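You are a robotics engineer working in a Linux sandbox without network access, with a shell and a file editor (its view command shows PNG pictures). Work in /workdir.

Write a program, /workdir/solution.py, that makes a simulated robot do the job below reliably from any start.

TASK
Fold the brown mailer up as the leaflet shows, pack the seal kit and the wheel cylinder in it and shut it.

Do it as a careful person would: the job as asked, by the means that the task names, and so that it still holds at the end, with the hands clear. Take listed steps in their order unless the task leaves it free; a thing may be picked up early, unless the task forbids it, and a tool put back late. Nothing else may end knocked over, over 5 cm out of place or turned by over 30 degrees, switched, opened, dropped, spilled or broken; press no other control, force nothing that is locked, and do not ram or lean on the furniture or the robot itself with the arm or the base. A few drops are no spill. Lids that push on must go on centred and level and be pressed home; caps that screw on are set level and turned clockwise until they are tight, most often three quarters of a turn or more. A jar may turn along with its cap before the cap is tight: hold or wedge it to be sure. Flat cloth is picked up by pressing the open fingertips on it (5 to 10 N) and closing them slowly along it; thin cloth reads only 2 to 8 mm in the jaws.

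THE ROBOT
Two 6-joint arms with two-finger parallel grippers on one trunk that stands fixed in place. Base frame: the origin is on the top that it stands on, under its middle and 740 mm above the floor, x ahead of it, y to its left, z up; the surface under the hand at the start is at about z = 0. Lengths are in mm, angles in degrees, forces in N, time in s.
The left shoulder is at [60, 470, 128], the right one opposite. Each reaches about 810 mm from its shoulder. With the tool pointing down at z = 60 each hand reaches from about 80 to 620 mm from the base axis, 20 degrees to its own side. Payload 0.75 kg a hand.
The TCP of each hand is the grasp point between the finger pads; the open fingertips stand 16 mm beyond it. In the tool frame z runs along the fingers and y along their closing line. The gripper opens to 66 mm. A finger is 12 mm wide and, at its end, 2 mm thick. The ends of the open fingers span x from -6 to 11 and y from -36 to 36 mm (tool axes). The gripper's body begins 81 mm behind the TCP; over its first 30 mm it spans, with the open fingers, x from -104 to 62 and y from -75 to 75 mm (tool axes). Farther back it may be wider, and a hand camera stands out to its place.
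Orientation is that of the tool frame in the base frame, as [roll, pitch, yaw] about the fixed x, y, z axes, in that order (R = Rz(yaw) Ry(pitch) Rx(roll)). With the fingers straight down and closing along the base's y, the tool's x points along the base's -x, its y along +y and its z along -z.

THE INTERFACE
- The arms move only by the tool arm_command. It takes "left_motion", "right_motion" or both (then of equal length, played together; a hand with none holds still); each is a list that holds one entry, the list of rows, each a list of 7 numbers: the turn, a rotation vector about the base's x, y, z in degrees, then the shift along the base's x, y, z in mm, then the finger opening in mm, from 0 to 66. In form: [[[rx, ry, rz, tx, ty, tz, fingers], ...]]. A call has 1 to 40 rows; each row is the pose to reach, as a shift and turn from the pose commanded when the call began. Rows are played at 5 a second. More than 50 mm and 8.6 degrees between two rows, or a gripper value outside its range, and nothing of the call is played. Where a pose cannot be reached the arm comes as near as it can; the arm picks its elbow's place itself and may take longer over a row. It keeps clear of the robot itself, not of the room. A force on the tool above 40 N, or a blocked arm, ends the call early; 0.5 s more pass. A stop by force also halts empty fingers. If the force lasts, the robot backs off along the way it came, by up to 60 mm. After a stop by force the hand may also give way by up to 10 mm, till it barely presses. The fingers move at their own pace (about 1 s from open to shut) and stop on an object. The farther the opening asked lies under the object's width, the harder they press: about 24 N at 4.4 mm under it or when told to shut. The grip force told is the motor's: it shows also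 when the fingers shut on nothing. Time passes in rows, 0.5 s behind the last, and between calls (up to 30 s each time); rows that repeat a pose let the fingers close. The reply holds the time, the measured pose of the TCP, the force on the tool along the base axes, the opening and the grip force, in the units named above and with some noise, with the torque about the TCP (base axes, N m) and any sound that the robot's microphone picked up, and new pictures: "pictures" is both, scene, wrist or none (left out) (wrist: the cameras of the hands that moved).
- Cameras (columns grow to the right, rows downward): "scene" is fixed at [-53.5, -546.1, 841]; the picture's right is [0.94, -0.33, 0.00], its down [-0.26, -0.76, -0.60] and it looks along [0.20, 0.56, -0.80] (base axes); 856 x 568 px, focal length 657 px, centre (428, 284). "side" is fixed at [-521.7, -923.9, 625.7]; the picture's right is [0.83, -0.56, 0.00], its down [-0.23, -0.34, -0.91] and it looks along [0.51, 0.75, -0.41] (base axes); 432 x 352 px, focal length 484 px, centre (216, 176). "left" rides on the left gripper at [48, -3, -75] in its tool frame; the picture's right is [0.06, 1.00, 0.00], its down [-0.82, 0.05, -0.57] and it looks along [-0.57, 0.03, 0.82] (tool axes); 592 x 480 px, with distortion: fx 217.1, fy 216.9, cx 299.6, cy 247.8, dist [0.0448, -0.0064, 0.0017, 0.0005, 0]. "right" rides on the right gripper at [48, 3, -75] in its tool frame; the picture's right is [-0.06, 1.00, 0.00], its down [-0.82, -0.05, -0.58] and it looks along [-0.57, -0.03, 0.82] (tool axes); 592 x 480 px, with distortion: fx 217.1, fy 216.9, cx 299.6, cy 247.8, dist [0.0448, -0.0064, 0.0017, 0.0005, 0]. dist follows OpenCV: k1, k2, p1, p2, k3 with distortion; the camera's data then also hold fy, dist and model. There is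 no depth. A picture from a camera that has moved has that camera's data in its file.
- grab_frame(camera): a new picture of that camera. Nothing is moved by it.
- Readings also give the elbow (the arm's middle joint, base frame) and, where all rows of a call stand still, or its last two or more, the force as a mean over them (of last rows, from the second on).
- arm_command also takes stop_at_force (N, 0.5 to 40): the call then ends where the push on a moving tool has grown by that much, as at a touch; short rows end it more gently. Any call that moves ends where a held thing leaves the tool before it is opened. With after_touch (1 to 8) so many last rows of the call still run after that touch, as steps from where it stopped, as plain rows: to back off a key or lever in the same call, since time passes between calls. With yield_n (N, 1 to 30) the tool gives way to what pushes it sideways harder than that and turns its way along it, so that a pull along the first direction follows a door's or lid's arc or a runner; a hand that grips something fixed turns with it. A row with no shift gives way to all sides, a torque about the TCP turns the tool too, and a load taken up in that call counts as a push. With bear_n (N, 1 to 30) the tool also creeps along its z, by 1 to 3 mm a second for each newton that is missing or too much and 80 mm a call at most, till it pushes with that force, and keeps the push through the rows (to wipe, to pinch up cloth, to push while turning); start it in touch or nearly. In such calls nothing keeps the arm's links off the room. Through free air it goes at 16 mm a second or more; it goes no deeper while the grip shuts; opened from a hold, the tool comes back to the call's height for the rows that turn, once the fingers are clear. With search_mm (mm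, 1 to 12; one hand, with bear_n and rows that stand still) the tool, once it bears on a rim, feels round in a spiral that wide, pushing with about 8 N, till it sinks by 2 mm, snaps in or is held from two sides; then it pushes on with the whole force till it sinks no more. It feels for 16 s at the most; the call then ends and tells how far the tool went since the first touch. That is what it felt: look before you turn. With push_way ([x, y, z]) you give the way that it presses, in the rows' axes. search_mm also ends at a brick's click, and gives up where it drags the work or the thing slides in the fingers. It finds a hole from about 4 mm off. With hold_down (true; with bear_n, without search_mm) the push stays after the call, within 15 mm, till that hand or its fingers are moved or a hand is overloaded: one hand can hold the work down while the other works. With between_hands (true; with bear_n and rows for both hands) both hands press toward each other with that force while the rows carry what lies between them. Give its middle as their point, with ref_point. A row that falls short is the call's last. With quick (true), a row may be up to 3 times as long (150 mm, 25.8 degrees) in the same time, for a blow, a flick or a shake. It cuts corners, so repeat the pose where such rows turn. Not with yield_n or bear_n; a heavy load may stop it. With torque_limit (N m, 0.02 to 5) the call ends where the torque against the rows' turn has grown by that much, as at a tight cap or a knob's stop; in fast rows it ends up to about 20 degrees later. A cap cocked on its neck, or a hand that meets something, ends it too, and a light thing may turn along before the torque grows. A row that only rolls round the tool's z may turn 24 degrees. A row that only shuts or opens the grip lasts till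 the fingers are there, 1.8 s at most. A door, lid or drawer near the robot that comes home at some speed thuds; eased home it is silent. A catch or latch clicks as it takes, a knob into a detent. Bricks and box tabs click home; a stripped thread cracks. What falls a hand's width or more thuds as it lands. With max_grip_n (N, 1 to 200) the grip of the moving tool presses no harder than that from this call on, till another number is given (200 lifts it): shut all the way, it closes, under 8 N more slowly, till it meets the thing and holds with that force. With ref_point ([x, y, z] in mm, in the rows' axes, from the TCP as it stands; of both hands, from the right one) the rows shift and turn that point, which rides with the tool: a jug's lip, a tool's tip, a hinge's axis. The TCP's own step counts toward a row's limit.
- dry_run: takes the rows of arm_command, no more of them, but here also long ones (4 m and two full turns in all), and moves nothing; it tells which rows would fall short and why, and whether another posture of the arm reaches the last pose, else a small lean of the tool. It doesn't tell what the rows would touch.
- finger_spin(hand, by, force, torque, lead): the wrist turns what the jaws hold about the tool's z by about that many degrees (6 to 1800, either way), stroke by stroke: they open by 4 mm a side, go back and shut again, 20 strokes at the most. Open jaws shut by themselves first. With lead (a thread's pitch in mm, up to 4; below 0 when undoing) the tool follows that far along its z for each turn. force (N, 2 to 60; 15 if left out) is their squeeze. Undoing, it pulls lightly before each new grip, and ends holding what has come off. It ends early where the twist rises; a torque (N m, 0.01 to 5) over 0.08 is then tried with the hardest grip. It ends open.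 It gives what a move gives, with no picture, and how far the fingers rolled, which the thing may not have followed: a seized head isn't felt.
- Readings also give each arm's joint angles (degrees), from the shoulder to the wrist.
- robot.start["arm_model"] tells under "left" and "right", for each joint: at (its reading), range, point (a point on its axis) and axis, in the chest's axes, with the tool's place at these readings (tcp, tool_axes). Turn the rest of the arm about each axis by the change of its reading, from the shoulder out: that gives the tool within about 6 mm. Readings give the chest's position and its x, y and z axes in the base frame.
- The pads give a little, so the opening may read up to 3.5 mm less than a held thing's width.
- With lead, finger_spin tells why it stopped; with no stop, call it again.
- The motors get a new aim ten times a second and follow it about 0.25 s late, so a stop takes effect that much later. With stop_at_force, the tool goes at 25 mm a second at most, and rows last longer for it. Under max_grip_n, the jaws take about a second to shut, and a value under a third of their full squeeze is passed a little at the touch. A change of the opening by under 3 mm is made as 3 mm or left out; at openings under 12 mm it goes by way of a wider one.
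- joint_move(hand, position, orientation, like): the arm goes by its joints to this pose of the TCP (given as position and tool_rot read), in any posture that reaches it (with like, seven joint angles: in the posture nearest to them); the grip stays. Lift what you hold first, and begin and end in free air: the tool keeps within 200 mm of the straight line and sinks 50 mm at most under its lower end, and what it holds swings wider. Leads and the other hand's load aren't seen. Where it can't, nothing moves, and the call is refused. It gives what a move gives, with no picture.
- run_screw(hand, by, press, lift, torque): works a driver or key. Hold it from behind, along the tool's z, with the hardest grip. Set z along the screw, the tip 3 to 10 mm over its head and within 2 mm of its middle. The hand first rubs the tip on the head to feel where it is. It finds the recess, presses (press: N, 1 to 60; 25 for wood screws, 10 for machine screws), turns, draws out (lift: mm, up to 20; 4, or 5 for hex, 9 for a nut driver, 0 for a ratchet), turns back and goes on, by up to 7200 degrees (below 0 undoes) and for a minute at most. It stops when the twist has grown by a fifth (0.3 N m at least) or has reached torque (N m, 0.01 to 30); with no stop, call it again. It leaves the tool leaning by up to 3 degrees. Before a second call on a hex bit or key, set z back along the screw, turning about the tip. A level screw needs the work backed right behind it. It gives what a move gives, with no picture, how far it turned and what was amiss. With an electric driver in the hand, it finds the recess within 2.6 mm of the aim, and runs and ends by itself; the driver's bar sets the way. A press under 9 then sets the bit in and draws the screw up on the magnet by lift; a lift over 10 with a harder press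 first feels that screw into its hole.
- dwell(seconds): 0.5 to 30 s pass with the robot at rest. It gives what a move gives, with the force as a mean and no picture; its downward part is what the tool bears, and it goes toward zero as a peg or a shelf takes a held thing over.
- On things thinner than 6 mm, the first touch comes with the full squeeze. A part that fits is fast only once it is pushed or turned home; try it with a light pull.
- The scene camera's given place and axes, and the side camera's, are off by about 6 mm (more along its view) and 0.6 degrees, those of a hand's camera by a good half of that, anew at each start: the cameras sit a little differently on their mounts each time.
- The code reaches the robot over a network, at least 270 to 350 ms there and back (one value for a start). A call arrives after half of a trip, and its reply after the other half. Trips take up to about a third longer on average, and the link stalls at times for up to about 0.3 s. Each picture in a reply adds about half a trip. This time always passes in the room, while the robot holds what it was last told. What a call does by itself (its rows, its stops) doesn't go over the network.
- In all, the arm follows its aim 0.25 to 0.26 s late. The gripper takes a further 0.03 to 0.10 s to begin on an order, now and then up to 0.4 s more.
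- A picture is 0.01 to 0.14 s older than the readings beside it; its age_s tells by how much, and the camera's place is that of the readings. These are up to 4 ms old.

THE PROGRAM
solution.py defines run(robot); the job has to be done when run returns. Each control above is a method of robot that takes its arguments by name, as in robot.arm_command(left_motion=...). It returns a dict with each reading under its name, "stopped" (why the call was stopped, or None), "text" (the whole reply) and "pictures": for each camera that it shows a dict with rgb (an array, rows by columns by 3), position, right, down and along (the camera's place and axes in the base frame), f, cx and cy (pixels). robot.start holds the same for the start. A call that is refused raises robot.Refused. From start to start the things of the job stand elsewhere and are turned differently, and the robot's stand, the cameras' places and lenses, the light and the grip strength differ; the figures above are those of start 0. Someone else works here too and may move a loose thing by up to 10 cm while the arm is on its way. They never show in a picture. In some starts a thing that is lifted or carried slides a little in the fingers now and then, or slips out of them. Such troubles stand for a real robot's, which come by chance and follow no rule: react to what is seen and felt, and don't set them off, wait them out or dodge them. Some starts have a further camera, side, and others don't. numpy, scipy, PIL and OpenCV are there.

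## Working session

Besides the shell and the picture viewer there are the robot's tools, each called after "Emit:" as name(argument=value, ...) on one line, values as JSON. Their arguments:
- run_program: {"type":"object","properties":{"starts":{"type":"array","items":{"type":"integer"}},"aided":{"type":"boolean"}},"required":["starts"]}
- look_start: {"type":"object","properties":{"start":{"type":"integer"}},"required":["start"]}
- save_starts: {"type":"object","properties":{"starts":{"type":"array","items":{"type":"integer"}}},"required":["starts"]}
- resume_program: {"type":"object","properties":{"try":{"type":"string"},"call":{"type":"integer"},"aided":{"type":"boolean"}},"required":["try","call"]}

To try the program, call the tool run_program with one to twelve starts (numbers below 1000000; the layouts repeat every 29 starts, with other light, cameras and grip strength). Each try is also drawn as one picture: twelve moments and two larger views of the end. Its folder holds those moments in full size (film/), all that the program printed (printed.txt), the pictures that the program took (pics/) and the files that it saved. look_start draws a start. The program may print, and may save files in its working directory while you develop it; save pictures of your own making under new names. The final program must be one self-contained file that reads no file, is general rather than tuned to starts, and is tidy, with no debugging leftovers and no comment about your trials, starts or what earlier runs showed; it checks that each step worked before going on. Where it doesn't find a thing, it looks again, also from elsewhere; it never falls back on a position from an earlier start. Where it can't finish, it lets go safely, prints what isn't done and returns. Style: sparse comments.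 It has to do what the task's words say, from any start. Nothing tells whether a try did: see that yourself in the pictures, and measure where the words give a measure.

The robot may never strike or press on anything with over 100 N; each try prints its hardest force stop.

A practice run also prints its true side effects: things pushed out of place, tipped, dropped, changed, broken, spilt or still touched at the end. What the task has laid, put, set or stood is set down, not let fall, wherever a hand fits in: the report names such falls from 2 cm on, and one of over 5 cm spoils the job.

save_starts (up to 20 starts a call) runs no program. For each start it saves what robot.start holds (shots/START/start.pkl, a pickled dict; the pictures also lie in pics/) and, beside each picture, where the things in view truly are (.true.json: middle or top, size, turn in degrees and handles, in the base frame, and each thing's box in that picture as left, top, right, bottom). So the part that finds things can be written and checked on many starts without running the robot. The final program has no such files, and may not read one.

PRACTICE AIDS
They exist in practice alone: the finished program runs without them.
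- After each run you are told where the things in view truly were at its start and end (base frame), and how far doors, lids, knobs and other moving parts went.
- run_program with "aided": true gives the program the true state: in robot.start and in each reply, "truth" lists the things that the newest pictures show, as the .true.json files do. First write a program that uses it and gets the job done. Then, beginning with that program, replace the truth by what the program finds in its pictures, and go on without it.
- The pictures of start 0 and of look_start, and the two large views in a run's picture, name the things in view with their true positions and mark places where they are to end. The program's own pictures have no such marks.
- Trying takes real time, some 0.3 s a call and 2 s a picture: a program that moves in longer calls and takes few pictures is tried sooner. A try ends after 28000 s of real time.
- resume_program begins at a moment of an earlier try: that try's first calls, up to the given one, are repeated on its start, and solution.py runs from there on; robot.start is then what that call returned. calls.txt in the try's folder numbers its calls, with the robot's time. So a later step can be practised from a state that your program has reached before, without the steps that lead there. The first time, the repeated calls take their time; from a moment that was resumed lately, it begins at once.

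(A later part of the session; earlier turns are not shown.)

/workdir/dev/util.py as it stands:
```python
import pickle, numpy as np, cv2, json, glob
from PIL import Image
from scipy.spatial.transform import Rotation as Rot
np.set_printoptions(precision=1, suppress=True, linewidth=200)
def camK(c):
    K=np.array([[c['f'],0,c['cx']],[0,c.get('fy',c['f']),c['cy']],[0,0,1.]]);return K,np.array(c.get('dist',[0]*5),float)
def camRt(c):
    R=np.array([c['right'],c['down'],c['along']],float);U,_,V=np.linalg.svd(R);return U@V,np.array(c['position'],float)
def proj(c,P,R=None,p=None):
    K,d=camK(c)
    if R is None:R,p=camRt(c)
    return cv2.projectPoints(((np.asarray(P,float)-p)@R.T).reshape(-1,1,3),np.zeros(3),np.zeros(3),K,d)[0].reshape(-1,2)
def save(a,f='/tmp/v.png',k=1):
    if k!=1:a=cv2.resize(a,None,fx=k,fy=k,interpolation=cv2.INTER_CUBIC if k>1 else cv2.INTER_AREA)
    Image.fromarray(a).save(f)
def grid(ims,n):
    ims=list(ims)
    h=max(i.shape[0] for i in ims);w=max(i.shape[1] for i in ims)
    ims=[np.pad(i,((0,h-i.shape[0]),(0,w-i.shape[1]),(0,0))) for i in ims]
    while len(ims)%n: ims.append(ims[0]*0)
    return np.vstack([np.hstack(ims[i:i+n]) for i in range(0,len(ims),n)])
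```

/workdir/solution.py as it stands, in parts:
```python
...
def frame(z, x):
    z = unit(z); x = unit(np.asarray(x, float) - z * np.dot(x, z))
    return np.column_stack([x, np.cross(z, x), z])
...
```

Emit:
run_program(starts=[0,18,21], aided=true)

```text
start 0: the program ran to its end; ended at 103 s after 67 calls; force stops 0; side effects: none; picture: runs/004_start0/film.png
truly, at the start (base frame, mm): brown mailer middle [159.0, 145.0, 2.0], turned -79.0 degrees; seal kit middle [77.0, -302.0, 20.0], turned 164.0 degrees; brown mailer inside top [163.0, 146.0, 3.0], turned -79.0 degrees; wheel cylinder middle [104.0, -210.0, 25.0], turned 164.0 degrees; brown mailer right lid wing middle [341.0, 77.0, 2.0], turned to 0.0 degrees (shut 90.0, open 0.0); brown mailer right back ear middle [260.0, 55.0, 2.0], turned to 0.0 degrees (shut 90.0, open 0.0); brown mailer lid middle [322.0, 176.0, 2.0], turned to -0.0 degrees (shut 90.0, open 0.0); brown mailer tuck flap middle [399.0, 191.0, 2.0], turned to -0.0 degrees (shut 90.0, open 0.0); brown mailer back wall middle [241.0, 161.0, 2.0], turned to -0.0 degrees (shut 90.0, open 0.0); blue shorts middle [345.0, -374.0, 33.0], its own corners (two of the hem, then the upper outer ends) [[337.0, -426.0, 1.0], [454.0, -421.0, 1.0], [468.0, -313.0, 3.0], [319.0, -286.0, 3.0]], the middle of its top edge [424.0, -358.0, 1.0], 18% lying open; box leaflet middle [577.0, 127.0, 133.0], turned -96.0 degrees; brown mailer right outer wall middle [182.0, 26.0, 2.0], turned to -0.0 degrees (shut 90.0, open 0.0); brown mailer right wall top middle [188.0, -9.0, 2.0], turned to -0.0 degrees (shut 90.0, open 0.0); brown mailer right inner wall middle [195.0, -43.0, 2.0], turned to -0.0 degrees (shut 90.0, open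 0.0); brown mailer left lid wing middle [303.0, 275.0, 2.0], turned to 0.0 degrees (shut 90.0, open 0.0); brown mailer left back ear middle [220.0, 266.0, 2.0], turned to 0.0 degrees (shut 90.0, open 0.0)
truly, at the end (base frame, mm): brown mailer middle [159.0, 145.0, 2.0], turned -79.0 degrees; seal kit middle [77.0, -302.0, 20.0], turned 164.0 degrees; brown mailer inside top [163.0, 146.0, 3.0], turned -79.0 degrees; wheel cylinder middle [104.0, -210.0, 25.0], turned 164.0 degrees; blue shorts middle [345.0, -374.0, 33.0], its own corners (two of the hem, then the upper outer ends) [[337.0, -426.0, 1.0], [454.0, -421.0, 1.0], [468.0, -313.0, 3.0], [319.0, -286.0, 3.0]], the middle of its top edge [424.0, -358.0, 1.0], 18% lying open; brown mailer left back ear middle [220.0, 266.0, 2.0], turned to 0.0 degrees (shut 90.0, open 0.0); brown mailer left lid wing middle [303.0, 275.0, 2.0], turned to 0.0 degrees (shut 90.0, open 0.0); brown mailer left wall top middle [129.0, 299.0, 2.0], turned to -0.0 degrees (shut 90.0, open 0.0); brown mailer left inner wall middle [123.0, 333.0, 2.0], turned to -0.0 degrees (shut 90.0, open 0.0); brown mailer left outer wall middle [136.0, 264.0, 2.0], turned to -0.0 degrees (shut 90.0, open 0.0); brown mailer lid middle [322.0, 176.0, 2.0], turned to -0.0 degrees (shut 90.0, open 0.0); brown mailer back wall middle [241.0, 161.0, 2.0], turned to -0.0 degrees (shut 90.0, open 0.0); brown mailer tuck flap middle [399.0, 191.0, 2.0], turned to -0.0 degrees (shut 90.0, open 0.0); brown mailer left front ear middle [57.0, 235.0, 2.0], turned to -0.0 degrees (shut 90.0, open 0.0); goods board middle [90.0, -259.0, 6.0], turned 164.0 degrees; brown mailer front wall middle [77.0, 129.0, 2.0], turned to 0.0 degrees (shut 90.0, open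 0.0)
truly, parts that move: brown mailer right lid wing turns from 90 (shut) to 0 (open) degrees: 0 at the start, 0 to 0 on the way, 0 at the end; brown mailer right back ear turns from 90 (shut) to 0 (open) degrees: 0 at the start, 0 to 0 on the way, 0 at the end; brown mailer lid turns from 90 (shut) to 0 (open) degrees: -0 at the start, -0 to -0 on the way, -0 at the end; brown mailer tuck flap turns from 90 (shut) to 0 (open) degrees: -0 at the start, -0 to -0 on the way, -0 at the end; brown mailer back wall turns from 90 (shut) to 0 (open) degrees: -0 at the start, -0 to -0 on the way, -0 at the end; brown mailer right outer wall turns from 90 (shut) to 0 (open) degrees: -0 at the start, -0 to -0 on the way, -0 at the end; brown mailer right wall top turns from 90 (shut) to 0 (open) degrees: -0 at the start, -0 to -0 on the way, -0 at the end; brown mailer right inner wall turns from 90 (shut) to 0 (open) degrees: -0 at the start, -0 to -0 on the way, -0 at the end
4] [-0.5 -0.7 -0.4] F [-4.4  9.2 -2.4] w 65.9
p8 l t 29.2 p [174.1 197.5 136.8] err [0.5 2.6 3.8] [0.1 0.5 0.2] F [  5.1 -10.4   2. ] w 65.9
p9 l t 32.2 p [237.9 161.2 146.8] err [-2.4  1.8  7.9] [-0.6 -0.3 -0.5] F [-4.8  6.5 -0.3] w 65.9
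p10 l t 34.5 p [243.6 144.7 135. ] err [-1.8  2.1  7.4] [-0.7  0.3  0.2] F [-5.9 11.8 -3.5] w 65.9
p11 l t 37.2 p [173.7 157.3 149.1] err [-1.  1.  2.] [ 0.5  0.5 -0. ] F [  5.7 -10.7   1.8] w 65.9
p12 l t 39.4 p [229.2 196.5  83.4] err [-1.9  0.8 11.4] [-1.3 -0.   0.1] F [-0.3 -2.   7.2] w 65.9
p13 l t 41.5 p [242.  136.7  95.2] err [0.1 3.9 5.6] [-0.1  0.3  0. ] F [ 1.1 -2.7  3. ] w 65.9
p14 l t 44.2 p [213.6 142.5  91.3] err [-2.1  2.8  8.1] [-0.4 -0.9 -0.5] F [-5.6 10.3 -1.8] w 65.9
p15 l t 47.8 p [203.1 141.4  68.7] err [-0.1  3.5 -1.8] [1.2 1.6 0.4] F [  6.6 -12.8  -2.4] w 65.9
p0 r t 54.3 p [227.2 124.4 129.5] err [  3.9 -18.    1.5] [-0.4  0.4  0.2] F [ -3.5 -14.9  -1.1] w 65.9
p1 r t 57.0 p [227.8 108.4  76.1] err [ -0.2 -18.8 -21.2] [-2.4  1.7 -0.3] F [ 9.  33.4  1.9] w 65.9
p2 r t 59.0 p [223.8 116.9  95.5] err [ 22.9 -61.   19.6] [  3.6 -11.7  77.1] F [-1.3 -9.3  1. ] w 65.9
p3 r t 61.1 p [249.1  96.2  94.6] err [ 16.9 -58.2  -9.1] [13.6 -3.8 72.8] F [ 5.  17.8 -2.6] w 65.9
p4 r t 64.4 p [232.4  77.3  96.4] err [ 16.2 -60.4  -2.8] [ -2.8 -21.7  71.3] F [ 6.5 20.1 -1. ] w 65.9
p5 r t 67.6 p [222.2 100.  110.7] err [ 18.2 -61.8  15.6] [10.6 -7.2 73.8] F [ -7.2 -29.6  -5.9] w 65.9
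p6 r t 70.7 p [230.2 125.4 123.3] err [ 15.9 -58.7  -7.4] [ -4.5 -15.5  72.9] F [ 5.6 21.3  1.2] w 65.9
p7 r t 75.0 p [217.3  54.5 108.3] err [ 16.9 -62.5  -0.8] [-14.1 -20.6  70.9] F [ 0.2 -4.2 -6.6] w 65.9
p8 r t 77.8 p [227.9  55.6 131.5] err [ 16.5 -58.2  -0. ] [-10.6 -34.1  65.4] F [ 3.8 19.   0.6] w 65.9
p9 r t 79.9 p [191.2 112.7 153.7] err [ 17.4 -59.2  15.9] [ -2.2 -18.5  72.6] F [ -4.1 -28.8  -8.9] w 65.9
p10 r t 82.0 p [203.4 134.5 151.6] err [ 12.3 -63.   14.3] [  2.9 -18.4  71. ] F [-2.4 -8.7  0.4] w 65.9
p11 r t 84.6 p [214.2 131.9  85.3] err [ 13.6 -65.2  -9.4] [ -1.8 -23.8  69.1] F [ 4.4 24.9 -0.3] w 65.9
p12 r t 87.5 p [245.9  76.1  96. ] err [ 13.4 -63.   -2.8] [ -1.  -27.2  67.7] F [ 5.7 17.1 -3.8] w 65.9
p13 r t 92.2 p [269.8  79.3 125.1] err [ 12.6 -64.3  15.6] [-12.  -22.9  69.3] F [ -6.6 -24.7  -4.9] w 65.9
p14 r t 94.3 p [188.5  67.9 140.8] err [ 16.9 -61.   -1.6] [ -6.7 -19.3  69.9] F [ 4.5 21.6  1.2] w 65.9
p15 r t 97.9 p [244.6 100.8 136.4] err [  4.8 -69.5  17.9] [19.3  0.8 58.5] F [ -6.9 -17.3  -3.7] w 65.9

start 18: the program ran to its end; ended at 103 s after 67 calls; force stops 0; side effects: none; picture: runs/004_start18/film.png
truly, at the start (base frame, mm): brown mailer middle [162.0, 111.0, 2.0], turned -93.0 degrees; seal kit middle [71.0, -216.0, 20.0], turned 14.0 degrees; brown mailer inside top [166.0, 111.0, 3.0], turned -93.0 degrees; wheel cylinder middle [94.0, -310.0, 25.0], turned 14.0 degrees; brown mailer right lid wing middle [323.0, 2.0, 2.0], turned to 0.0 degrees (shut 90.0, open 0.0); brown mailer lid middle [328.0, 103.0, 2.0], turned to -0.0 degrees (shut 90.0, open 0.0); brown mailer tuck flap middle [407.0, 99.0, 2.0], turned to -0.0 degrees (shut 90.0, open 0.0); brown mailer back wall middle [246.0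, 107.0, 2.0], turned to -0.0 degrees (shut 90.0, open 0.0); brown mailer right back ear middle [239.0, 0.0, 2.0], turned to 0.0 degrees (shut 90.0, open 0.0); brown mailer left lid wing middle [333.0, 204.0, 2.0], turned to 0.0 degrees (shut 90.0, open 0.0); brown mailer left back ear middle [250.0, 215.0, 2.0], turned to 0.0 degrees (shut 90.0, open 0.0); brown mailer right outer wall middle [156.0, -10.0, 2.0], turned to -0.0 degrees (shut 90.0, open 0.0); box leaflet middle [563.0, 217.0, 133.0], turned -87.0 degrees; brown mailer right wall top middle [155.0, -46.0, 2.0], turned to -0.0 degrees (shut 90.0, open 0.0); brown mailer right inner wall middle [153.0, -81.0, 2.0], turned to -0.0 degrees (shut 90.0, open 0.0); brown mailer left outer wall middle [168.0, 232.0, 2.0], turned to -0.0 degrees (shut 90.0, open 0.0)
truly, at the end (base frame, mm): brown mailer middle [162.0, 111.0, 2.0], turned -93.0 degrees; seal kit middle [71.0, -216.0, 20.0], turned 14.0 degrees; brown mailer inside top [166.0, 111.0, 3.0], turned -93.0 degrees; wheel cylinder middle [94.0, -310.0, 25.0], turned 14.0 degrees; blue shorts middle [345.0, -374.0, 33.0], its own corners (two of the hem, then the upper outer ends) [[337.0, -426.0, 1.0], [454.0, -421.0, 1.0], [468.0, -313.0, 3.0], [319.0, -286.0, 3.0]], the middle of its top edge [424.0, -358.0, 1.0], 18% lying open; brown mailer left inner wall middle [171.0, 303.0, 2.0], turned to -0.0 degrees (shut 90.0, open 0.0); brown mailer left wall top middle [170.0, 268.0, 2.0], turned to -0.0 degrees (shut 90.0, open 0.0); brown mailer left back ear middle [250.0, 215.0, 2.0], turned to 0.0 degrees (shut 90.0, open 0.0); brown mailer left outer wall middle [168.0, 232.0, 2.0], turned to -0.0 degrees (shut 90.0, open 0.0); brown mailer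 left lid wing middle [333.0, 204.0, 2.0], turned to 0.0 degrees (shut 90.0, open 0.0); goods board middle [82.0, -260.0, 6.0], turned 14.0 degrees; brown mailer left front ear middle [85.0, 222.0, 2.0], turned to -0.0 degrees (shut 90.0, open 0.0); brown mailer back wall middle [246.0, 107.0, 2.0], turned to -0.0 degrees (shut 90.0, open 0.0); brown mailer lid middle [328.0, 103.0, 2.0], turned to -0.0 degrees (shut 90.0, open 0.0); brown mailer right inner wall middle [153.0, -81.0, 2.0], turned to -0.0 degrees (shut 90.0, open 0.0); brown mailer front wall middle [78.0, 115.0, 2.0], turned to 0.0 degrees (shut 90.0, open 0.0)
truly, parts that move: brown mailer right lid wing turns from 90 (shut) to 0 (open) degrees: 0 at the start, 0 to 0 on the way, 0 at the end; brown mailer lid turns from 90 (shut) to 0 (open) degrees: -0 at the start, -0 to -0 on the way, -0 at the end; brown mailer tuck flap turns from 90 (shut) to 0 (open) degrees: -0 at the start, -0 to -0 on the way, -0 at the end; brown mailer back wall turns from 90 (shut) to 0 (open) degrees: -0 at the start, -0 to -0 on the way, -0 at the end; brown mailer right back ear turns from 90 (shut) to 0 (open) degrees: 0 at the start, 0 to 0 on the way, 0 at the end; brown mailer left lid wing turns from 90 (shut) to 0 (open) degrees: 0 at the start, 0 to 0 on the way, 0 at the end; brown mailer left back ear turns from 90 (shut) to 0 (open) degrees: 0 at the start, 0 to 0 on the way, 0 at the end; brown mailer right outer wall turns from 90 (shut) to 0 (open) degrees: -0 at the start, -0 to -0 on the way, -0 at the end
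  4.2  7.4] [-0.7 -0.7 -0.2] F [-5.1  8.9 -2.4] w 65.9
p8 l t 29.0 p [184.5 154.7 135.8] err [-0.   1.8  2.8] [0.3 0.5 0.1] F [  4.7 -11.1   1.9] w 65.9
p9 l t 31.7 p [242.6 106.8 145.6] err [-1.6  3.4  6.7] [-0.7 -0.6 -0.2] F [-6.4 13.  -4.4] w 65.9
p10 l t 34.0 p [244.3  91.1 133.4] err [-0.3  4.   5.8] [-0.7  0.2  0.2] F [-6.8 14.3 -3.3] w 65.9
p11 l t 36.5 p [178.5 116.8 147.2] err [0.7 2.3 0.1] [ 0.7  0.4 -0.2] F [  4.9 -12.3   2.4] w 65.9
p12 l t 38.6 p [242.5 146.7  80.5] err [-3.1  2.2  8.5] [-0.8  0.3  0. ] F [-5.8  6.7  1.8] w 65.9
p13 l t 40.8 p [238.5  81.2  90.4] err [-0.8  2.7  0.8] [ 0.6  0.5 -0.1] F [ 3.7 -9.8  0.7] w 65.9
p14 l t 43.5 p [213.2  95.6  90.3] err [-1.9  2.4  7.1] [-0.7 -0.8 -0.6] F [-5.8 12.4 -1.4] w 65.9
p15 l t 47.0 p [205.1  96.9  67.3] err [ 0.1  3.1 -3.2] [0.9 1.6 0.4] F [  5.8 -15.8  -1.7] w 65.9
p0 r t 53.6 p [224.5  87.1 123.5] err [-1.4 -3.6 -4.5] [-0.   0.6 -0.2] F [ -5.1 -22.5  -4.7] w 65.9
p1 r t 56.3 p [224.  74.  88.] err [-0.7 -3.3 -9.3] [-0.9  1.1 -0.2] F [ 0.9  0.5 -0.5] w 65.9
p2 r t 59.0 p [217.9 100.8  82.6] err [  6.9 -33.7   6.7] [ 1.9 -7.4 46.4] F [ -3.1 -13.8  -0.5] w 65.9
p3 r t 61.4 p [239.5  71.1  89.9] err [  4.1 -31.4 -13.8] [ 7.6 -1.4 45.6] F [ 9.3 29.8  2.6] w 65.9
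p4 r t 64.7 p [220.9  56.6  89. ] err [  4.  -33.3 -10.2] [ -3.2 -12.8  45.1] F [ 4.5 18.  -1.6] w 65.9
p5 r t 67.8 p [212.8  84.2 102.1] err [  3.2 -32.8   7. ] [ 6.5 -3.8 46.4] F [ -7.3 -27.4  -5. ] w 65.9
p6 r t 70.9 p [233.  102.1 116.9] err [  4.4 -32.2 -13.8] [-4.7 -9.  46.1] F [ 5.1 20.1  0.7] w 65.9
p7 r t 75.3 p [201.1  40.6 100.1] err [  6.  -32.8  -9. ] [ -9.2 -12.7  44.8] F [ 4.2 17.5 -1.3] w 65.9
p8 r t 78.0 p [211.1  32.1 125.2] err [  4.2 -32.   -6.3] [ -7.3 -20.6  41.2] F [ 2.4 17.5  0.2] w 65.9
p9 r t 80.1 p [189.8  98.3 144.2] err [  6.8 -32.7   6.4] [ -1.1 -11.   45.5] F [ -4.  -26.2  -6.9] w 65.9
p10 r t 81.9 p [204.8 112.8 141.6] err [ -1.7 -39.1   4.3] [  1.6 -10.7  42.4] F [0.2 5.1 3.6] w 65.9
p11 r t 84.4 p [211.9 109.7  79.1] err [ -3.3 -41.6 -15.6] [ -1.9 -13.7  41.6] F [ 4.6 23.   0.9] w 65.9
p12 r t 87.3 p [231.8  47.3  89.2] err [ -2.1 -40.2  -9.6] [ -1.7 -15.7  40.9] F [ 4.8 16.  -1.3] w 65.9
p13 r t 92.1 p [253.7  45.3 116.5] err [ -2.9 -40.2   7. ] [ -7.5 -13.9  41.6] F [ -5.6 -19.4  -4. ] w 65.9
p14 r t 94.2 p [170.   47.3 129.9] err [ -0.2 -42.1 -12.5] [ -5.7 -11.2  41.7] F [ 0.5  0.  -7.1] w 65.9
p15 r t 98.1 p [246.   76.  124.2] err [ -1.4 -40.    5.7] [11.2  3.  42. ] F [-11.5 -25.6  -6.5] w 65.9

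start 21: the program ran to its end; ended at 103 s after 67 calls; force stops 0; side effects: none; picture: runs/004_start21/film.png
truly, at the start (base frame, mm): brown mailer middle [164.0, 188.0, 2.0], turned -90.0 degrees; seal kit middle [139.0, -255.0, 20.0], turned 178.0 degrees; brown mailer inside top [168.0, 188.0, 3.0], turned -90.0 degrees; wheel cylinder middle [143.0, -159.0, 25.0], turned 178.0 degrees; brown mailer right lid wing middle [331.0, 87.0, 2.0], turned to 0.0 degrees (shut 90.0, open 0.0); brown mailer right back ear middle [247.0, 81.0, 2.0], turned to 0.0 degrees (shut 90.0, open 0.0); brown mailer right inner wall middle [165.0, -4.0, 2.0], turned to -0.0 degrees (shut 90.0, open 0.0); brown mailer right wall top middle [164.0, 31.0, 2.0], turned to -0.0 degrees (shut 90.0, open 0.0); brown mailer right outer wall middle [164.0, 67.0, 2.0], turned to -0.0 degrees (shut 90.0, open 0.0); brown mailer back wall middle [248.0, 188.0, 2.0], turned to -0.0 degrees (shut 90.0, open 0.0); brown mailer lid middle [331.0, 188.0, 2.0], turned to -0.0 degrees (shut 90.0, open 0.0); box leaflet middle [546.0, 171.0, 133.0], turned -104.0 degrees; brown mailer tuck flap middle [409.0, 188.0, 2.0], turned to -0.0 degrees (shut 90.0, open 0.0); brown mailer left back ear middle [247.0, 296.0, 2.0], turned to 0.0 degrees (shut 90.0, open 0.0); brown mailer left lid wing middle [330.0, 289.0, 2.0], turned to 0.0 degrees (shut 90.0, open 0.0); goods board middle [141.0, -210.0, 6.0], turned 178.0 degrees
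truly, at the end (base frame, mm): brown mailer middle [164.0, 188.0, 2.0], turned -90.0 degrees; seal kit middle [139.0, -255.0, 20.0], turned 178.0 degrees; brown mailer inside top [168.0, 188.0, 3.0], turned -90.0 degrees; wheel cylinder middle [143.0, -159.0, 25.0], turned 178.0 degrees; brown mailer left back ear middle [247.0, 296.0, 2.0], turned to 0.0 degrees (shut 90.0, open 0.0); brown mailer left wall top middle [164.0, 345.0, 2.0], turned to -0.0 degrees (shut 90.0, open 0.0); brown mailer left outer wall middle [164.0, 309.0, 2.0], turned to -0.0 degrees (shut 90.0, open 0.0); brown mailer left lid wing middle [330.0, 289.0, 2.0], turned to 0.0 degrees (shut 90.0, open 0.0); brown mailer left inner wall middle [164.0, 380.0, 2.0], turned to -0.0 degrees (shut 90.0, open 0.0); blue shorts middle [345.0, -374.0, 33.0], its own corners (two of the hem, then the upper outer ends) [[337.0, -426.0, 1.0], [454.0, -421.0, 1.0], [468.0, -313.0, 3.0], [319.0, -286.0, 3.0]], the middle of its top edge [424.0, -358.0, 1.0], 18% lying open; brown mailer back wall middle [248.0, 188.0, 2.0], turned to -0.0 degrees (shut 90.0, open 0.0); brown mailer lid middle [331.0, 188.0, 2.0], turned to -0.0 degrees (shut 90.0, open 0.0); brown mailer left front ear middle [82.0, 295.0, 2.0], turned to -0.0 degrees (shut 90.0, open 0.0); brown mailer tuck flap middle [409.0, 188.0, 2.0], turned to -0.0 degrees (shut 90.0, open 0.0); brown mailer front wall middle [81.0, 188.0, 2.0], turned to 0.0 degrees (shut 90.0, open 0.0); brown mailer right back ear middle [247.0, 81.0, 2.0], turned to 0.0 degrees (shut 90.0, open 0.0)
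truly, parts that move: brown mailer right lid wing turns from 90 (shut) to 0 (open) degrees: 0 at the start, 0 to 0 on the way, 0 at the end; brown mailer right back ear turns from 90 (shut) to 0 (open) degrees: 0 at the start, 0 to 0 on the way, 0 at the end; brown mailer right inner wall turns from 90 (shut) to 0 (open) degrees: -0 at the start, -0 to -0 on the way, -0 at the end; brown mailer right wall top turns from 90 (shut) to 0 (open) degrees: -0 at the start, -0 to -0 on the way, -0 at the end; brown mailer right outer wall turns from 90 (shut) to 0 (open) degrees: -0 at the start, -0 to -0 on the way, -0 at the end; brown mailer back wall turns from 90 (shut) to 0 (open) degrees: -0 at the start, -0 to -0 on the way, -0 at the end; brown mailer lid turns from 90 (shut) to 0 (open) degrees: -0 at the start, -0 to -0 on the way, -0 at the end; brown mailer tuck flap turns from 90 (shut) to 0 (open) degrees: -0 at the start, -0 to -0 on the way, -0 at the end
5.9
p8 l t 29.3 p [183.4 234.7 131.8] err [-1.6  2.9 -1.2] [0.5 0.6 0.5] F [  6.  -10.3   2.3] w 65.9
p9 l t 32.1 p [243.4 187.6 141.2] err [-3.   2.5  2.3] [-0.6 -0.3 -0.3] F [-6.8 11.1 -3.4] w 65.9
p10 l t 34.4 p [245.4 172.  130.1] err [-2.4  3.4  2.5] [-0.7 -0.1  0.5] F [-6.9 12.7 -4.2] w 65.9
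p11 l t 37.0 p [179.7 194.5 144. ] err [-0.2  1.3 -3.1] [0.4 0.3 0.1] F [  6.4 -11.8   1.9] w 65.9
p12 l t 39.1 p [242.6 225.7  79.2] err [-2.9  0.3  7.2] [-1.  -0.1  0. ] F [-0.6 -1.4  7.3] w 65.9
p13 l t 41.2 p [242.4 163.3  85.4] err [-0.5  3.6 -4.2] [0.9 0.5 0.1] F [ 5.6 -9.2 -1.9] w 65.9
p14 l t 44.0 p [215.5 175.6  85.4] err [-2.7  2.8  2.2] [-0.2 -0.8 -0.3] F [-6.9 12.2 -1.8] w 65.9
p15 l t 47.5 p [206.1 176.5  64.8] err [-1.3  3.6 -5.7] [0.9 1.3 0.5] F [ 6.  -9.2 -3.5] w 65.9
p0 r t 53.8 p [230.9 114.5 140.7] err [  2.5 -56.9  12.7] [-1.4  1.5 -0.1] F [ -2.6 -10.8   1. ] w 65.9
p1 r t 56.6 p [230.6  99.5  88.1] err [  2.2 -58.1  -9.2] [-3.9  1.7 -0.7] F [ 9.  31.6  2.9] w 65.9
p2 r t 58.5 p [227.3 107.8 105.4] err [  15.6 -105.9   29.5] [  2.6 -10.5  76.6] F [ 0.4 -1.   2.5] w 65.9
p3 r t 61.0 p [252.7  79.3 120. ] err [  15.  -104.1   16.3] [12.9 -2.5 76. ] F [-3.3 -5.4 -5. ] w 65.9
p4 r t 64.4 p [233.8  65.4 113. ] err [  14.1 -104.4   13.8] [ -5.  -22.8  74.1] F [ 5.4 18.9 -1.6] w 65.9
p5 r t 67.5 p [227.2  90.1 127.6] err [  15.9 -106.3   32.5] [ 9.7 -5.4 76.9] F [ -7.4 -25.9  -6.6] w 65.9
p6 r t 70.7 p [242.6 110.9 138.5] err [  14.1 -104.     7.8] [ -6.7 -16.3  75.3] F [ 7.  26.   3.1] w 65.9
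p7 r t 75.0 p [215.2  45.9 124.5] err [  16.2 -106.4   15.4] [-14.1 -19.4  74.1] F [ 0.7  2.3 -4.6] w 65.9
p8 r t 77.8 p [225.1  40.9 148. ] err [  14.3 -103.4   16.5] [-12.  -33.8  69.1] F [ 4.6 18.6  1.1] w 65.9
p9 r t 79.9 p [201.3 104.1 170.9] err [  17.5 -105.5   33.1] [ -2.6 -17.1  75.6] F [ -4.1 -26.2  -7.1] w 65.9
p10 r t 81.9 p [212.3 118.4 168. ] err [   6.2 -113.2   30.7] [  1.2 -16.8  71.1] F [-3.  -7.2 -0.7] w 65.9
p11 r t 84.5 p [221.8 117.2 103.8] err [   6.9 -113.8    9.1] [ -3.6 -23.8  69.1] F [ 4.8 22.8  0.2] w 65.9
p12 r t 87.4 p [242.5  55.4 114.5] err [   5.9 -112.8   15.7] [ -2.4 -28.4  67.5] F [ 7.3 17.1 -0.5] w 65.9
p13 r t 92.2 p [264.9  53.4 142. ] err [   5.  -114.2   32.5] [-12.4 -21.2  69.7] F [ -4.6 -14.7  -4. ] w 65.9
p14 r t 94.3 p [181.8  57.3 157.4] err [   8.5 -110.2   15. ] [ -7.6 -18.   70.4] F [ 3.2 18.9  1.3] w 65.9
p15 r t 98.2 p [252.   81.9 152.1] err [   3.2 -115.5   33.6] [17.8  1.9 66.8] F [ -5.2 -10.   -0.6] w 65.9
```

```bash
cd /workdir
cat > dev/geo.py <<'E'
import numpy as np, cv2
from scipy.spatial.transform import Rotation as Rot
from scipy.optimize import least_squares
A = lambda *v: np.array(v, float)
def unit(v):
    v = np.asarray(v, float); return v / np.linalg.norm(v)
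def rpy(v): return Rot.from_euler('xyz', v, degrees=True).as_matrix()
def rotv(v): return cv2.Rodrigues(np.radians(np.asarray(v, float)))[0]
def logr(R): return Rot.from_matrix(R).as_rotvec(degrees=True)
def Rz(a): return rotv([0, 0, a])
class Cam:
    def __init__(s, c):
        U, _, V = np.linalg.svd(np.array([c['right'], c['down'], c['along']], float).T)
        s.R, s.p = U @ V, np.array(c['position'], float)
        s.f = A(c['f'], c.get('fy', c['f'])); s.c = A(c['cx'], c['cy']); s.d = np.array(c.get('dist', [0] * 5), float)
        s.rgb = np.asarray(c['rgb']); s.img = s.rgb.astype(np.float32)
    def pix(s, Q):
        z = np.maximum(Q[..., 2], 1.); x, y = Q[..., 0] / z, Q[..., 1] / z
        r2 = np.minimum(x * x + y * y, 4.); k1, k2, p1, p2, k3 = s.d
        k = 1 + r2 * (k1 + r2 * (k2 + r2 * k3))
        return np.stack([x * k + 2 * p1 * x * y + p2 * (r2 + 2 * x * x), y * k + p1 * (r2 + 2 * y * y) + 2 * p2 * x * y], -1) * s.f + s.c
    def proj(s, P, R=None, p=None):
        return s.pix((P - (s.p if p is None else p)) @ (s.R if R is None else R))
    def sample(s, q, img=None):
        q = q.astype(np.float32)
        return cv2.remap(s.img if img is None else img, q[..., 0], q[..., 1], cv2.INTER_LINEAR, borderValue=0)
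HALF = [(-106, 0), (-106.8, 4), (-109, 7.4), (-112.5, 9.7), (-116.5, 10.5), (-116.5, 85), (-115, 85), (-112.5, 106), (-98.5, 132.5), (-58, 132.5), None,
        (-52, 136), (-52, 153.2), (-48.5, 153.2), (-48.3, 160), (-45, 223), (-12, 223), None, (12, 223), (45, 223), (48.3, 160), (48.5, 153.2), (52, 153.2), (52, 136), None,
        (58, 132.5), (98.5, 132.5), (112.5, 106), (113.5, 98), None, (124, 98), (131, 109), (140, 119), (150, 127), (160, 133), (190, 133), (209, 77), None,
        (218, 73.5), (255, 72.5), (263, 70.5), (269, 66), (272.5, 60), (273.5, 52), (273.5, 0)]
def outline(half=HALF, step=4.):
    P, N, I = [], [], []
    for i, (a, b) in enumerate(zip(half, half[1:])):
        if a is None or b is None: continue
        a, b = A(*a), A(*b); L = np.linalg.norm(b - a)
        if L < 3.6: continue
        t = (b - a) / L; n = max(1, int((L - 3) / step))
        for k in range(n):
            q = a + t * (L / 2 + (k - (n - 1) / 2) * step)
            for sg in (1, -1):
                P.append((q[0], q[1] * sg, 3)); N.append((-t[1], t[0] * sg, 0)); I.append(i)
    return np.array(P), np.array(N), np.array(I)
OUT_P, OUT_N, OUT_I = outline()
def edge_search(cam, q, n, reach, feat):
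    ts = np.arange(-reach - 3, reach + 3.01, .5)
    v = cam.sample(q[:, None] + n[:, None] * ts[None, :, None], feat)
    g = v[:, :-2] - v[:, 2:]
    g = cv2.GaussianBlur(g, (0, 0), 1., sigmaY=.01)
    inner = np.minimum(v[:, 0:-10], v[:, 2:-8]); outer = np.maximum(v[:, 10:], v[:, 8:-2])
    gg = g[:, 4:-4] * (1 - .3 * np.abs(ts[5:-5]) / reach) * (inner > .55) * (outer > .17)
    k = gg.argmax(1); r = np.arange(len(q))
    a, b, c = g[r, k + 3], g[r, k + 4], g[r, k + 5]
    d = ts[k + 5] + .5 * np.clip(.5 * (a - c) / np.minimum(a - 2 * b + c, -1e-6), -1, 1)
    return d, gg[r, k] > .035
def fit_flat(cam, R, p, reaches=(24, 16, 10, 6, 4, 3)):
    """Camera pose (R, p) in the blank's frame."""
    h, w = cam.img.shape[:2]
    red = cv2.GaussianBlur(cam.img[..., 0] * .7 + cam.img[..., 1] * .3, (0, 0), .6)
    g = np.stack(np.meshgrid(np.arange(-90, 240, 15.), np.arange(-60, 61, 15.), [3.]), -1).reshape(1, -1, 3)
    v = cam.sample(cam.proj(g, R, p), red); feat = red / np.percentile(v[v > 0], 70)
    for reach in reaches:
        q = cam.proj(OUT_P, R, p); T = np.cross(OUT_N, A(0, 0, 1))
        t = cam.proj(OUT_P + T, R, p) - q; n = np.c_[t[:, 1], -t[:, 0]]; n /= np.linalg.norm(n, axis=1)[:, None]
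        n *= np.sign(((cam.proj(OUT_P + OUT_N, R, p) - q) * n).sum(1))[:, None]
        d, ok = edge_search(cam, q, n, reach, feat)
        ok &= (q > 6).all(1) & (q < (w - 6, h - 6)).all(1) & (((OUT_P - p) @ R)[:, 2] > 20)
        tgt = ((q * n).sum(1) + d)[ok]; R0, p0 = R, p
        f = lambda x: np.r_[(cam.proj(OUT_P[ok], rotv(x[3:]) @ R0, p0 + x[:3]) * n[ok]).sum(1) - tgt, x[:3] / 30, x[3:] / 8]
        s = least_squares(f, np.zeros(6), loss='cauchy', f_scale=reach / 6, max_nfev=15)
        R, p = rotv(s.x[3:]) @ R0, p0 + s.x[:3]
    res = s.fun[:-6]
    return R, p, dict(ok=ok, res=res, n=n, q=q, d=d, good=int((np.abs(res) < 1).sum()), rms=np.sqrt(np.mean(np.minimum(res ** 2, 1))), H=s.jac.T @ s.jac)
E
cat > dev/cal1.py <<'E'
import sys; sys.path.insert(0,'dev')
from util import pickle,glob,save,grid
from geo import *
out={};ims=[]
for run,(c,yaw) in {'004_start0':((159,145),11),'004_start18':((162,111),-3),'004_start21':((164,188),0)}.items():
    B=Rz(yaw);c=A(*c,0)
    for h in ('left','right'):
        for i in range(16):
            r,last=pickle.load(open(f'runs/{run}/{h}{i:02d}.pkl','rb'))
            cam=Cam(r['pictures'][h])
            R,p,inf=fit_flat(cam,B.T@cam.R,B.T@(cam.p-c))
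            Rw,pw=B@R,B@p+c;E=Rw@cam.R.T
            tcp=A(*last[h+'_position']);t2=pw+E@(tcp-cam.p)
            out[run,h,i]=(Rw,pw,inf,last,cam.R,cam.p)
            if i<6: print(run[4:],h[0],i,inf['good'],'%.2f'%inf['rms'],'dcam',pw-cam.p,'dtcp',t2-tcp,'drot',logr(E))
            if run=='004_start0' and i in(0,5):
                im=cam.rgb.copy()
                for q,o in zip(cam.proj(OUT_P,R,p),inf['ok']): cv2.circle(im,(int(q[0]+.5),int(q[1]+.5)),1,(255,0,0) if o else (0,0,255),-1)
                ims.append(im)
pickle.dump(out,open('dev/cal1.pkl','wb'));save(grid(ims,2))
E
time python3 dev/cal1.py
```

```text
start0 l 0 131 0.31 dcam [-6.2 -6.3  1.5] dtcp [-5.  -5.9  1. ] drot [ 0.6 -4.4 -2.4]
start0 l 1 101 0.49 dcam [-4.  -5.  -0.9] dtcp [-1.8 -5.9  0.8] drot [ 1.3 -3.2 -3.3]
start0 l 2 124 0.42 dcam [-2.3 -5.1  0.5] dtcp [-2.4 -5.4  0.8] drot [ 0.4 -3.7 -3.2]
start0 l 3 108 0.38 dcam [-2.1 -1.1 -1.9] dtcp [ 0.5 -3.3  0.1] drot [ 0.5 -2.7 -3.6]
start0 l 4 115 0.43 dcam [-1.7 -2.9 -0.7] dtcp [-1.  -5.6  1.9] drot [ 0.7 -3.  -3.4]
start0 l 5 147 0.41 dcam [-1.3 -2.8 -1.8] dtcp [ 1.5 -3.7 -0.3] drot [ 0.7 -2.7 -3.1]
start0 r 0 118 0.53 dcam [ 4.8 -3.  -1.4] dtcp [ 2.9 -1.8 -1.7] drot [-1.3 -1.1  3.7]
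start0 r 1 149 0.53 dcam [ 5.1 -1.6 -0.7] dtcp [ 2.2 -2.3 -1.7] drot [-1.1 -0.8  3.9]
start0 r 2 125 0.45 dcam [ 5.  -2.1 -0.2] dtcp [ 2.2 -2.1 -1. ] drot [-1.3 -0.7  4. ]
start0 r 3 164 0.53 dcam [ 5.4 -0.3 -0.7] dtcp [ 2.3 -1.5 -1.2] drot [-0.5 -0.5  4. ]
start0 r 4 145 0.34 dcam [2.2 0.2 0.2] dtcp [ 1.2 -3.2 -1.8] drot [-0.8 -1.9  3.6]
start0 r 5 155 0.50 dcam [ 5.9 -0.7 -1. ] dtcp [ 2.9 -2.2 -1.9] drot [-0.9 -0.7  4. ]
start18 l 0 139 0.33 dcam [-0.9  3.9 -4.3] dtcp [-1.6  3.6 -3.8] drot [-0.4  2.2  1.1]
start18 l 1 89 0.44 dcam [1.  3.9 1. ] dtcp [-1.7  3.9 -0.5] drot [-0.7  2.6  1.1]
start18 l 2 119 0.43 dcam [ 1.2  4.5 -2.4] dtcp [ 0.1  4.3 -2.4] drot [-0.4  2.4  1.1]
start18 l 3 106 0.51 dcam [3.2 3.6 0.8] dtcp [-0.5  3.5 -1.1] drot [-0.9  3.   1.6]
start18 l 4 105 0.46 dcam [ 1.4  6.  -1.5] dtcp [-0.   6.8 -3.4] drot [-0.5  2.3  1.4]
start18 l 5 166 0.42 dcam [1.2 4.5 0.6] dtcp [-2.7  3.3 -0.6] drot [-1.1  2.9  0.7]
start18 r 0 125 0.47 dcam [-2.9  3.1 -7.2] dtcp [-2.   2.5 -7.1] drot [ 0.1 -0.1 -1.1]
start18 r 1 120 0.42 dcam [-4.6  3.  -8.1] dtcp [-2.7  3.4 -7.4] drot [ 0.6 -0.5 -1.3]
start18 r 2 96 0.48 dcam [-2.2  0.7 -7.2] dtcp [-1.9  0.5 -7.1] drot [ 0.2 -0.  -0.6]
start18 r 3 123 0.51 dcam [-2.3 -0.4 -7.9] dtcp [-1.5  0.1 -7.4] drot [ 0.5 -0.3 -0.6]
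start18 r 4 141 0.29 dcam [-4.3  4.6 -5.7] dtcp [-2.4  5.9 -4.9] drot [ 0.8 -0.3 -1.4]
start18 r 5 124 0.58 dcam [-2.7  1.1 -7.8] dtcp [-1.6  1.4 -7.4] drot [ 0.4 -0.3 -0.8]
start21 l 0 137 0.38 dcam [-1.1 -0.8 -0.7] dtcp [ 0.6 -2.   1.1] drot [-1.4 -0.7  0.8]
start21 l 1 86 0.45 dcam [-7.  -0.3 -1.8] dtcp [-4.5 -0.7 -0.1] drot [-0.8 -1.6  0.8]
start21 l 2 126 0.40 dcam [-1.6 -0.4 -1.5] dtcp [-0.  -1.5  0.2] drot [-1.2 -0.7  0.7]
start21 l 3 118 0.33 dcam [-6.5  0.2 -1.4] dtcp [-3.9 -0.1  0.2] drot [-0.8 -1.8  0.9]
start21 l 4 67 0.70 dcam [10.9 -4.8 17.4] dtcp [ 7.5 -4.2 13.8] drot [-2.5  5.5  3.4]
start21 l 5 122 0.48 dcam [-5.8  0.2 -1.3] dtcp [-2.6  0.3  0. ] drot [-0.4 -2.   1.2]
start21 r 0 124 0.51 dcam [-8.8 -1.9  3. ] dtcp [-4.2 -5.2  3.7] drot [-0.9 -1.9 -3.1]
start21 r 1 156 0.51 dcam [-6.5 -2.6  5.9] dtcp [-1.6 -4.   5.8] drot [-0.7 -2.5 -2. ]
start21 r 2 153 0.38 dcam [-9.2 -3.9  5.3] dtcp [-3.9 -6.   5.8] drot [-0.7 -2.4 -2.8]
start21 r 3 203 0.49 dcam [-6.2 -4.2  5.4] dtcp [-0.8 -5.4  4.1] drot [-1.2 -2.3 -2.7]
start21 r 4 207 0.34 dcam [-1.4 -3.4  4.4] dtcp [ 0.8 -4.2  2.5] drot [-1.1 -1.4 -0.7]
start21 r 5 198 0.50 dcam [-4.8 -4.2  5.6] dtcp [ 0.2 -5.   4.6] drot [-0.9 -2.3 -2.3]
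real	0m7.888s
user	0m7.619s
sys	0m0.153s
```

View /tmp/v.png

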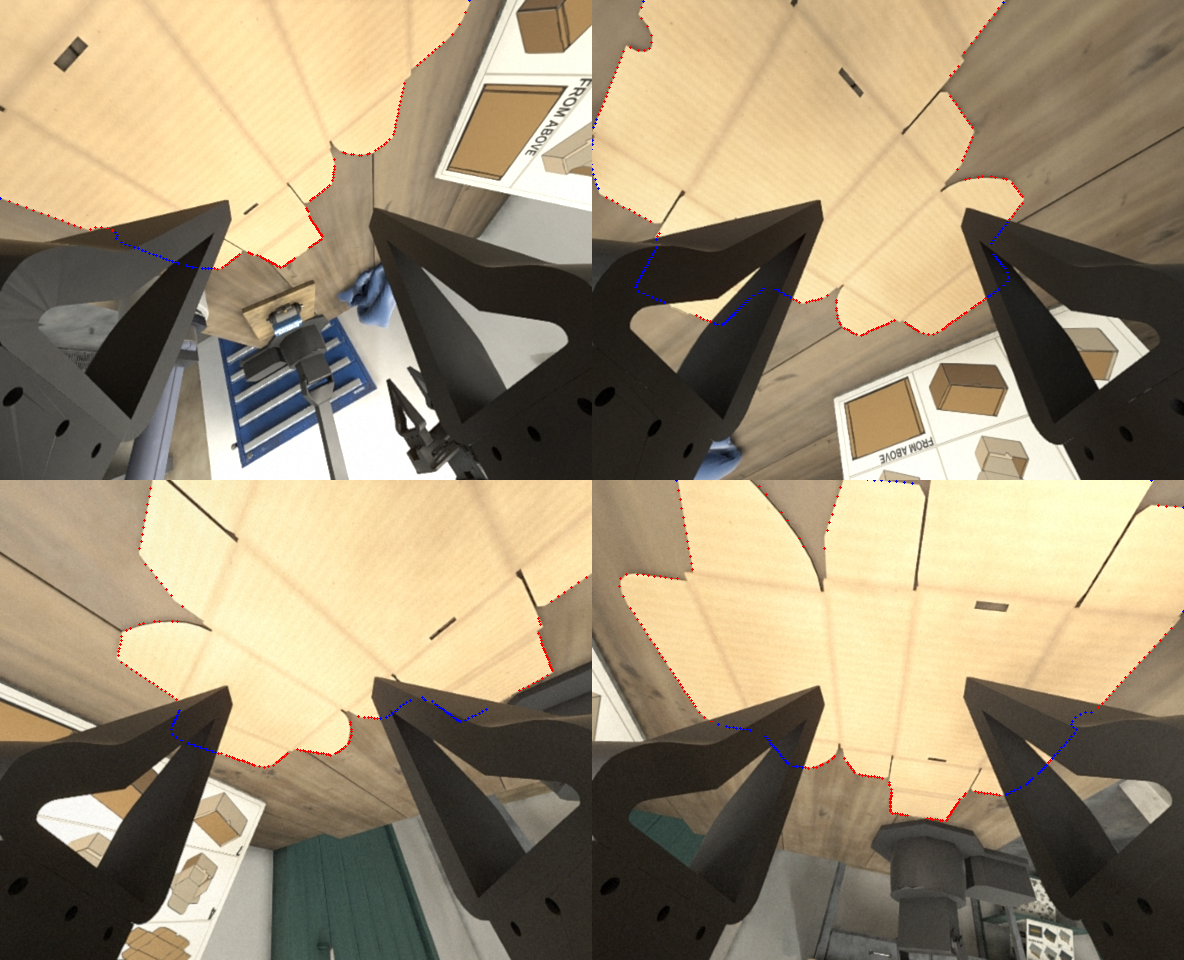

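```bash
cd /workdir; cat > dev/cal2.py <<'E'
import sys; sys.path.insert(0,'dev')
from util import pickle,glob,save,grid
from geo import *
np.set_printoptions(precision=2,suppress=True,linewidth=200)
out=pickle.load(open('dev/cal1.pkl','rb'))
BX={'004_start0':((159,145),11),'004_start18':((162,111),-3),'004_start21':((164,188),0)}
# linearised joint refinement of segment offsets (2 per segment: offset, slope) with per-view pose eliminated
segs=sorted(set(OUT_I));ns=len(segs);S=np.zeros((len(OUT_P),2*ns))
for j,i in enumerate(segs):
    a,b=A(*HALF[i]),A(*HALF[i+1]);m=OUT_I==i
    t=((np.c_[OUT_P[m,0],abs(OUT_P[m,1])]-a)@(b-a))/((b-a)@(b-a));S[m,2*j]=1-t;S[m,2*j+1]=t
H=np.zeros((2*ns+1,2*ns+1));g=np.zeros(2*ns+1)
for (run,h,i),(Rw,pw,inf,last,_,_) in out.items():
    if inf['good']<90: continue
    c,yaw=BX[run];B=Rz(yaw);R=B.T@Rw;p=B.T@(pw-A(*c,0))
    cam=Cam(pickle.load(open(f'runs/{run}/{h}{i:02d}.pkl','rb'))[0]['pictures'][h])
    ok=inf['ok'];n=inf['n'][ok];P=OUT_P[ok];res=inf['res']
    f=lambda x,dP=0:(cam.proj(P+dP,rotv(x[3:])@R,p+x[:3])*n).sum(1)
    f0=f(np.zeros(6));J=np.array([(f(np.eye(6)[k]*.01)-f0)/.01 for k in range(6)]).T
    Js=np.c_[((f(np.zeros(6),OUT_N[ok]*.01)-f0)/.01)[:,None]*S[ok],np.ones(len(P))]
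    w=1/(1+(res/.7)**2);Q=np.diag(w)-(w[:,None]*J)@np.linalg.solve(J.T@(w[:,None]*J),J.T*w)
    H+=Js.T@Q@Js;g-=Js.T@Q@res
x=np.linalg.solve(H+np.eye(len(g))*3,g)
print('px bias',x[-1])
for j,i in enumerate(segs): print(HALF[i],HALF[i+1],x[2*j:2*j+2])
E
python3 dev/cal2.py
```

```text
px bias -0.03172858532757783
(-106, 0) (-106.8, 4) [-0.05 -0.05]
(-106.8, 4) (-109, 7.4) [-0.1 -0.1]
(-109, 7.4) (-112.5, 9.7) [-0.18 -0.18]
(-112.5, 9.7) (-116.5, 10.5) [-0.12 -0.12]
(-116.5, 10.5) (-116.5, 85) [0.26 0.17]
(-115, 85) (-112.5, 106) [-0.26  0.59]
(-112.5, 106) (-98.5, 132.5) [1.01 0.21]
(-98.5, 132.5) (-58, 132.5) [-0.12 -0.12]
(-52, 136) (-52, 153.2) [1.04 1.14]
(-48.5, 153.2) (-48.3, 160) [0.44 0.44]
(-48.3, 160) (-45, 223) [0.68 1.03]
(-45, 223) (-12, 223) [-0.07  0.05]
(12, 223) (45, 223) [-0.1 -0.1]
(45, 223) (48.3, 160) [0.42 0.13]
(48.3, 160) (48.5, 153.2) [-0.05 -0.05]
(52, 153.2) (52, 136) [0.6  0.61]
(58, 132.5) (98.5, 132.5) [-0.22 -0.21]
(98.5, 132.5) (112.5, 106) [-0.4   0.59]
(112.5, 106) (113.5, 98) [-0.14 -0.14]
(124, 98) (131, 109) [-0.63 -0.73]
(131, 109) (140, 119) [-1.14 -1.23]
(140, 119) (150, 127) [-1.47 -1.19]
(150, 127) (160, 133) [-1.25 -0.57]
(160, 133) (190, 133) [-0.11 -0.12]
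(190, 133) (209, 77) [-0.56  0.11]
(218, 73.5) (255, 72.5) [-0.92  0.05]
(255, 72.5) (263, 70.5) [-0.28 -0.28]
(263, 70.5) (269, 66) [-0.72 -0.72]
(269, 66) (272.5, 60) [-0.6 -0.6]
(272.5, 60) (273.5, 52) [0.1 0.1]
(273.5, 52) (273.5, 0) [0.6  0.72]
```

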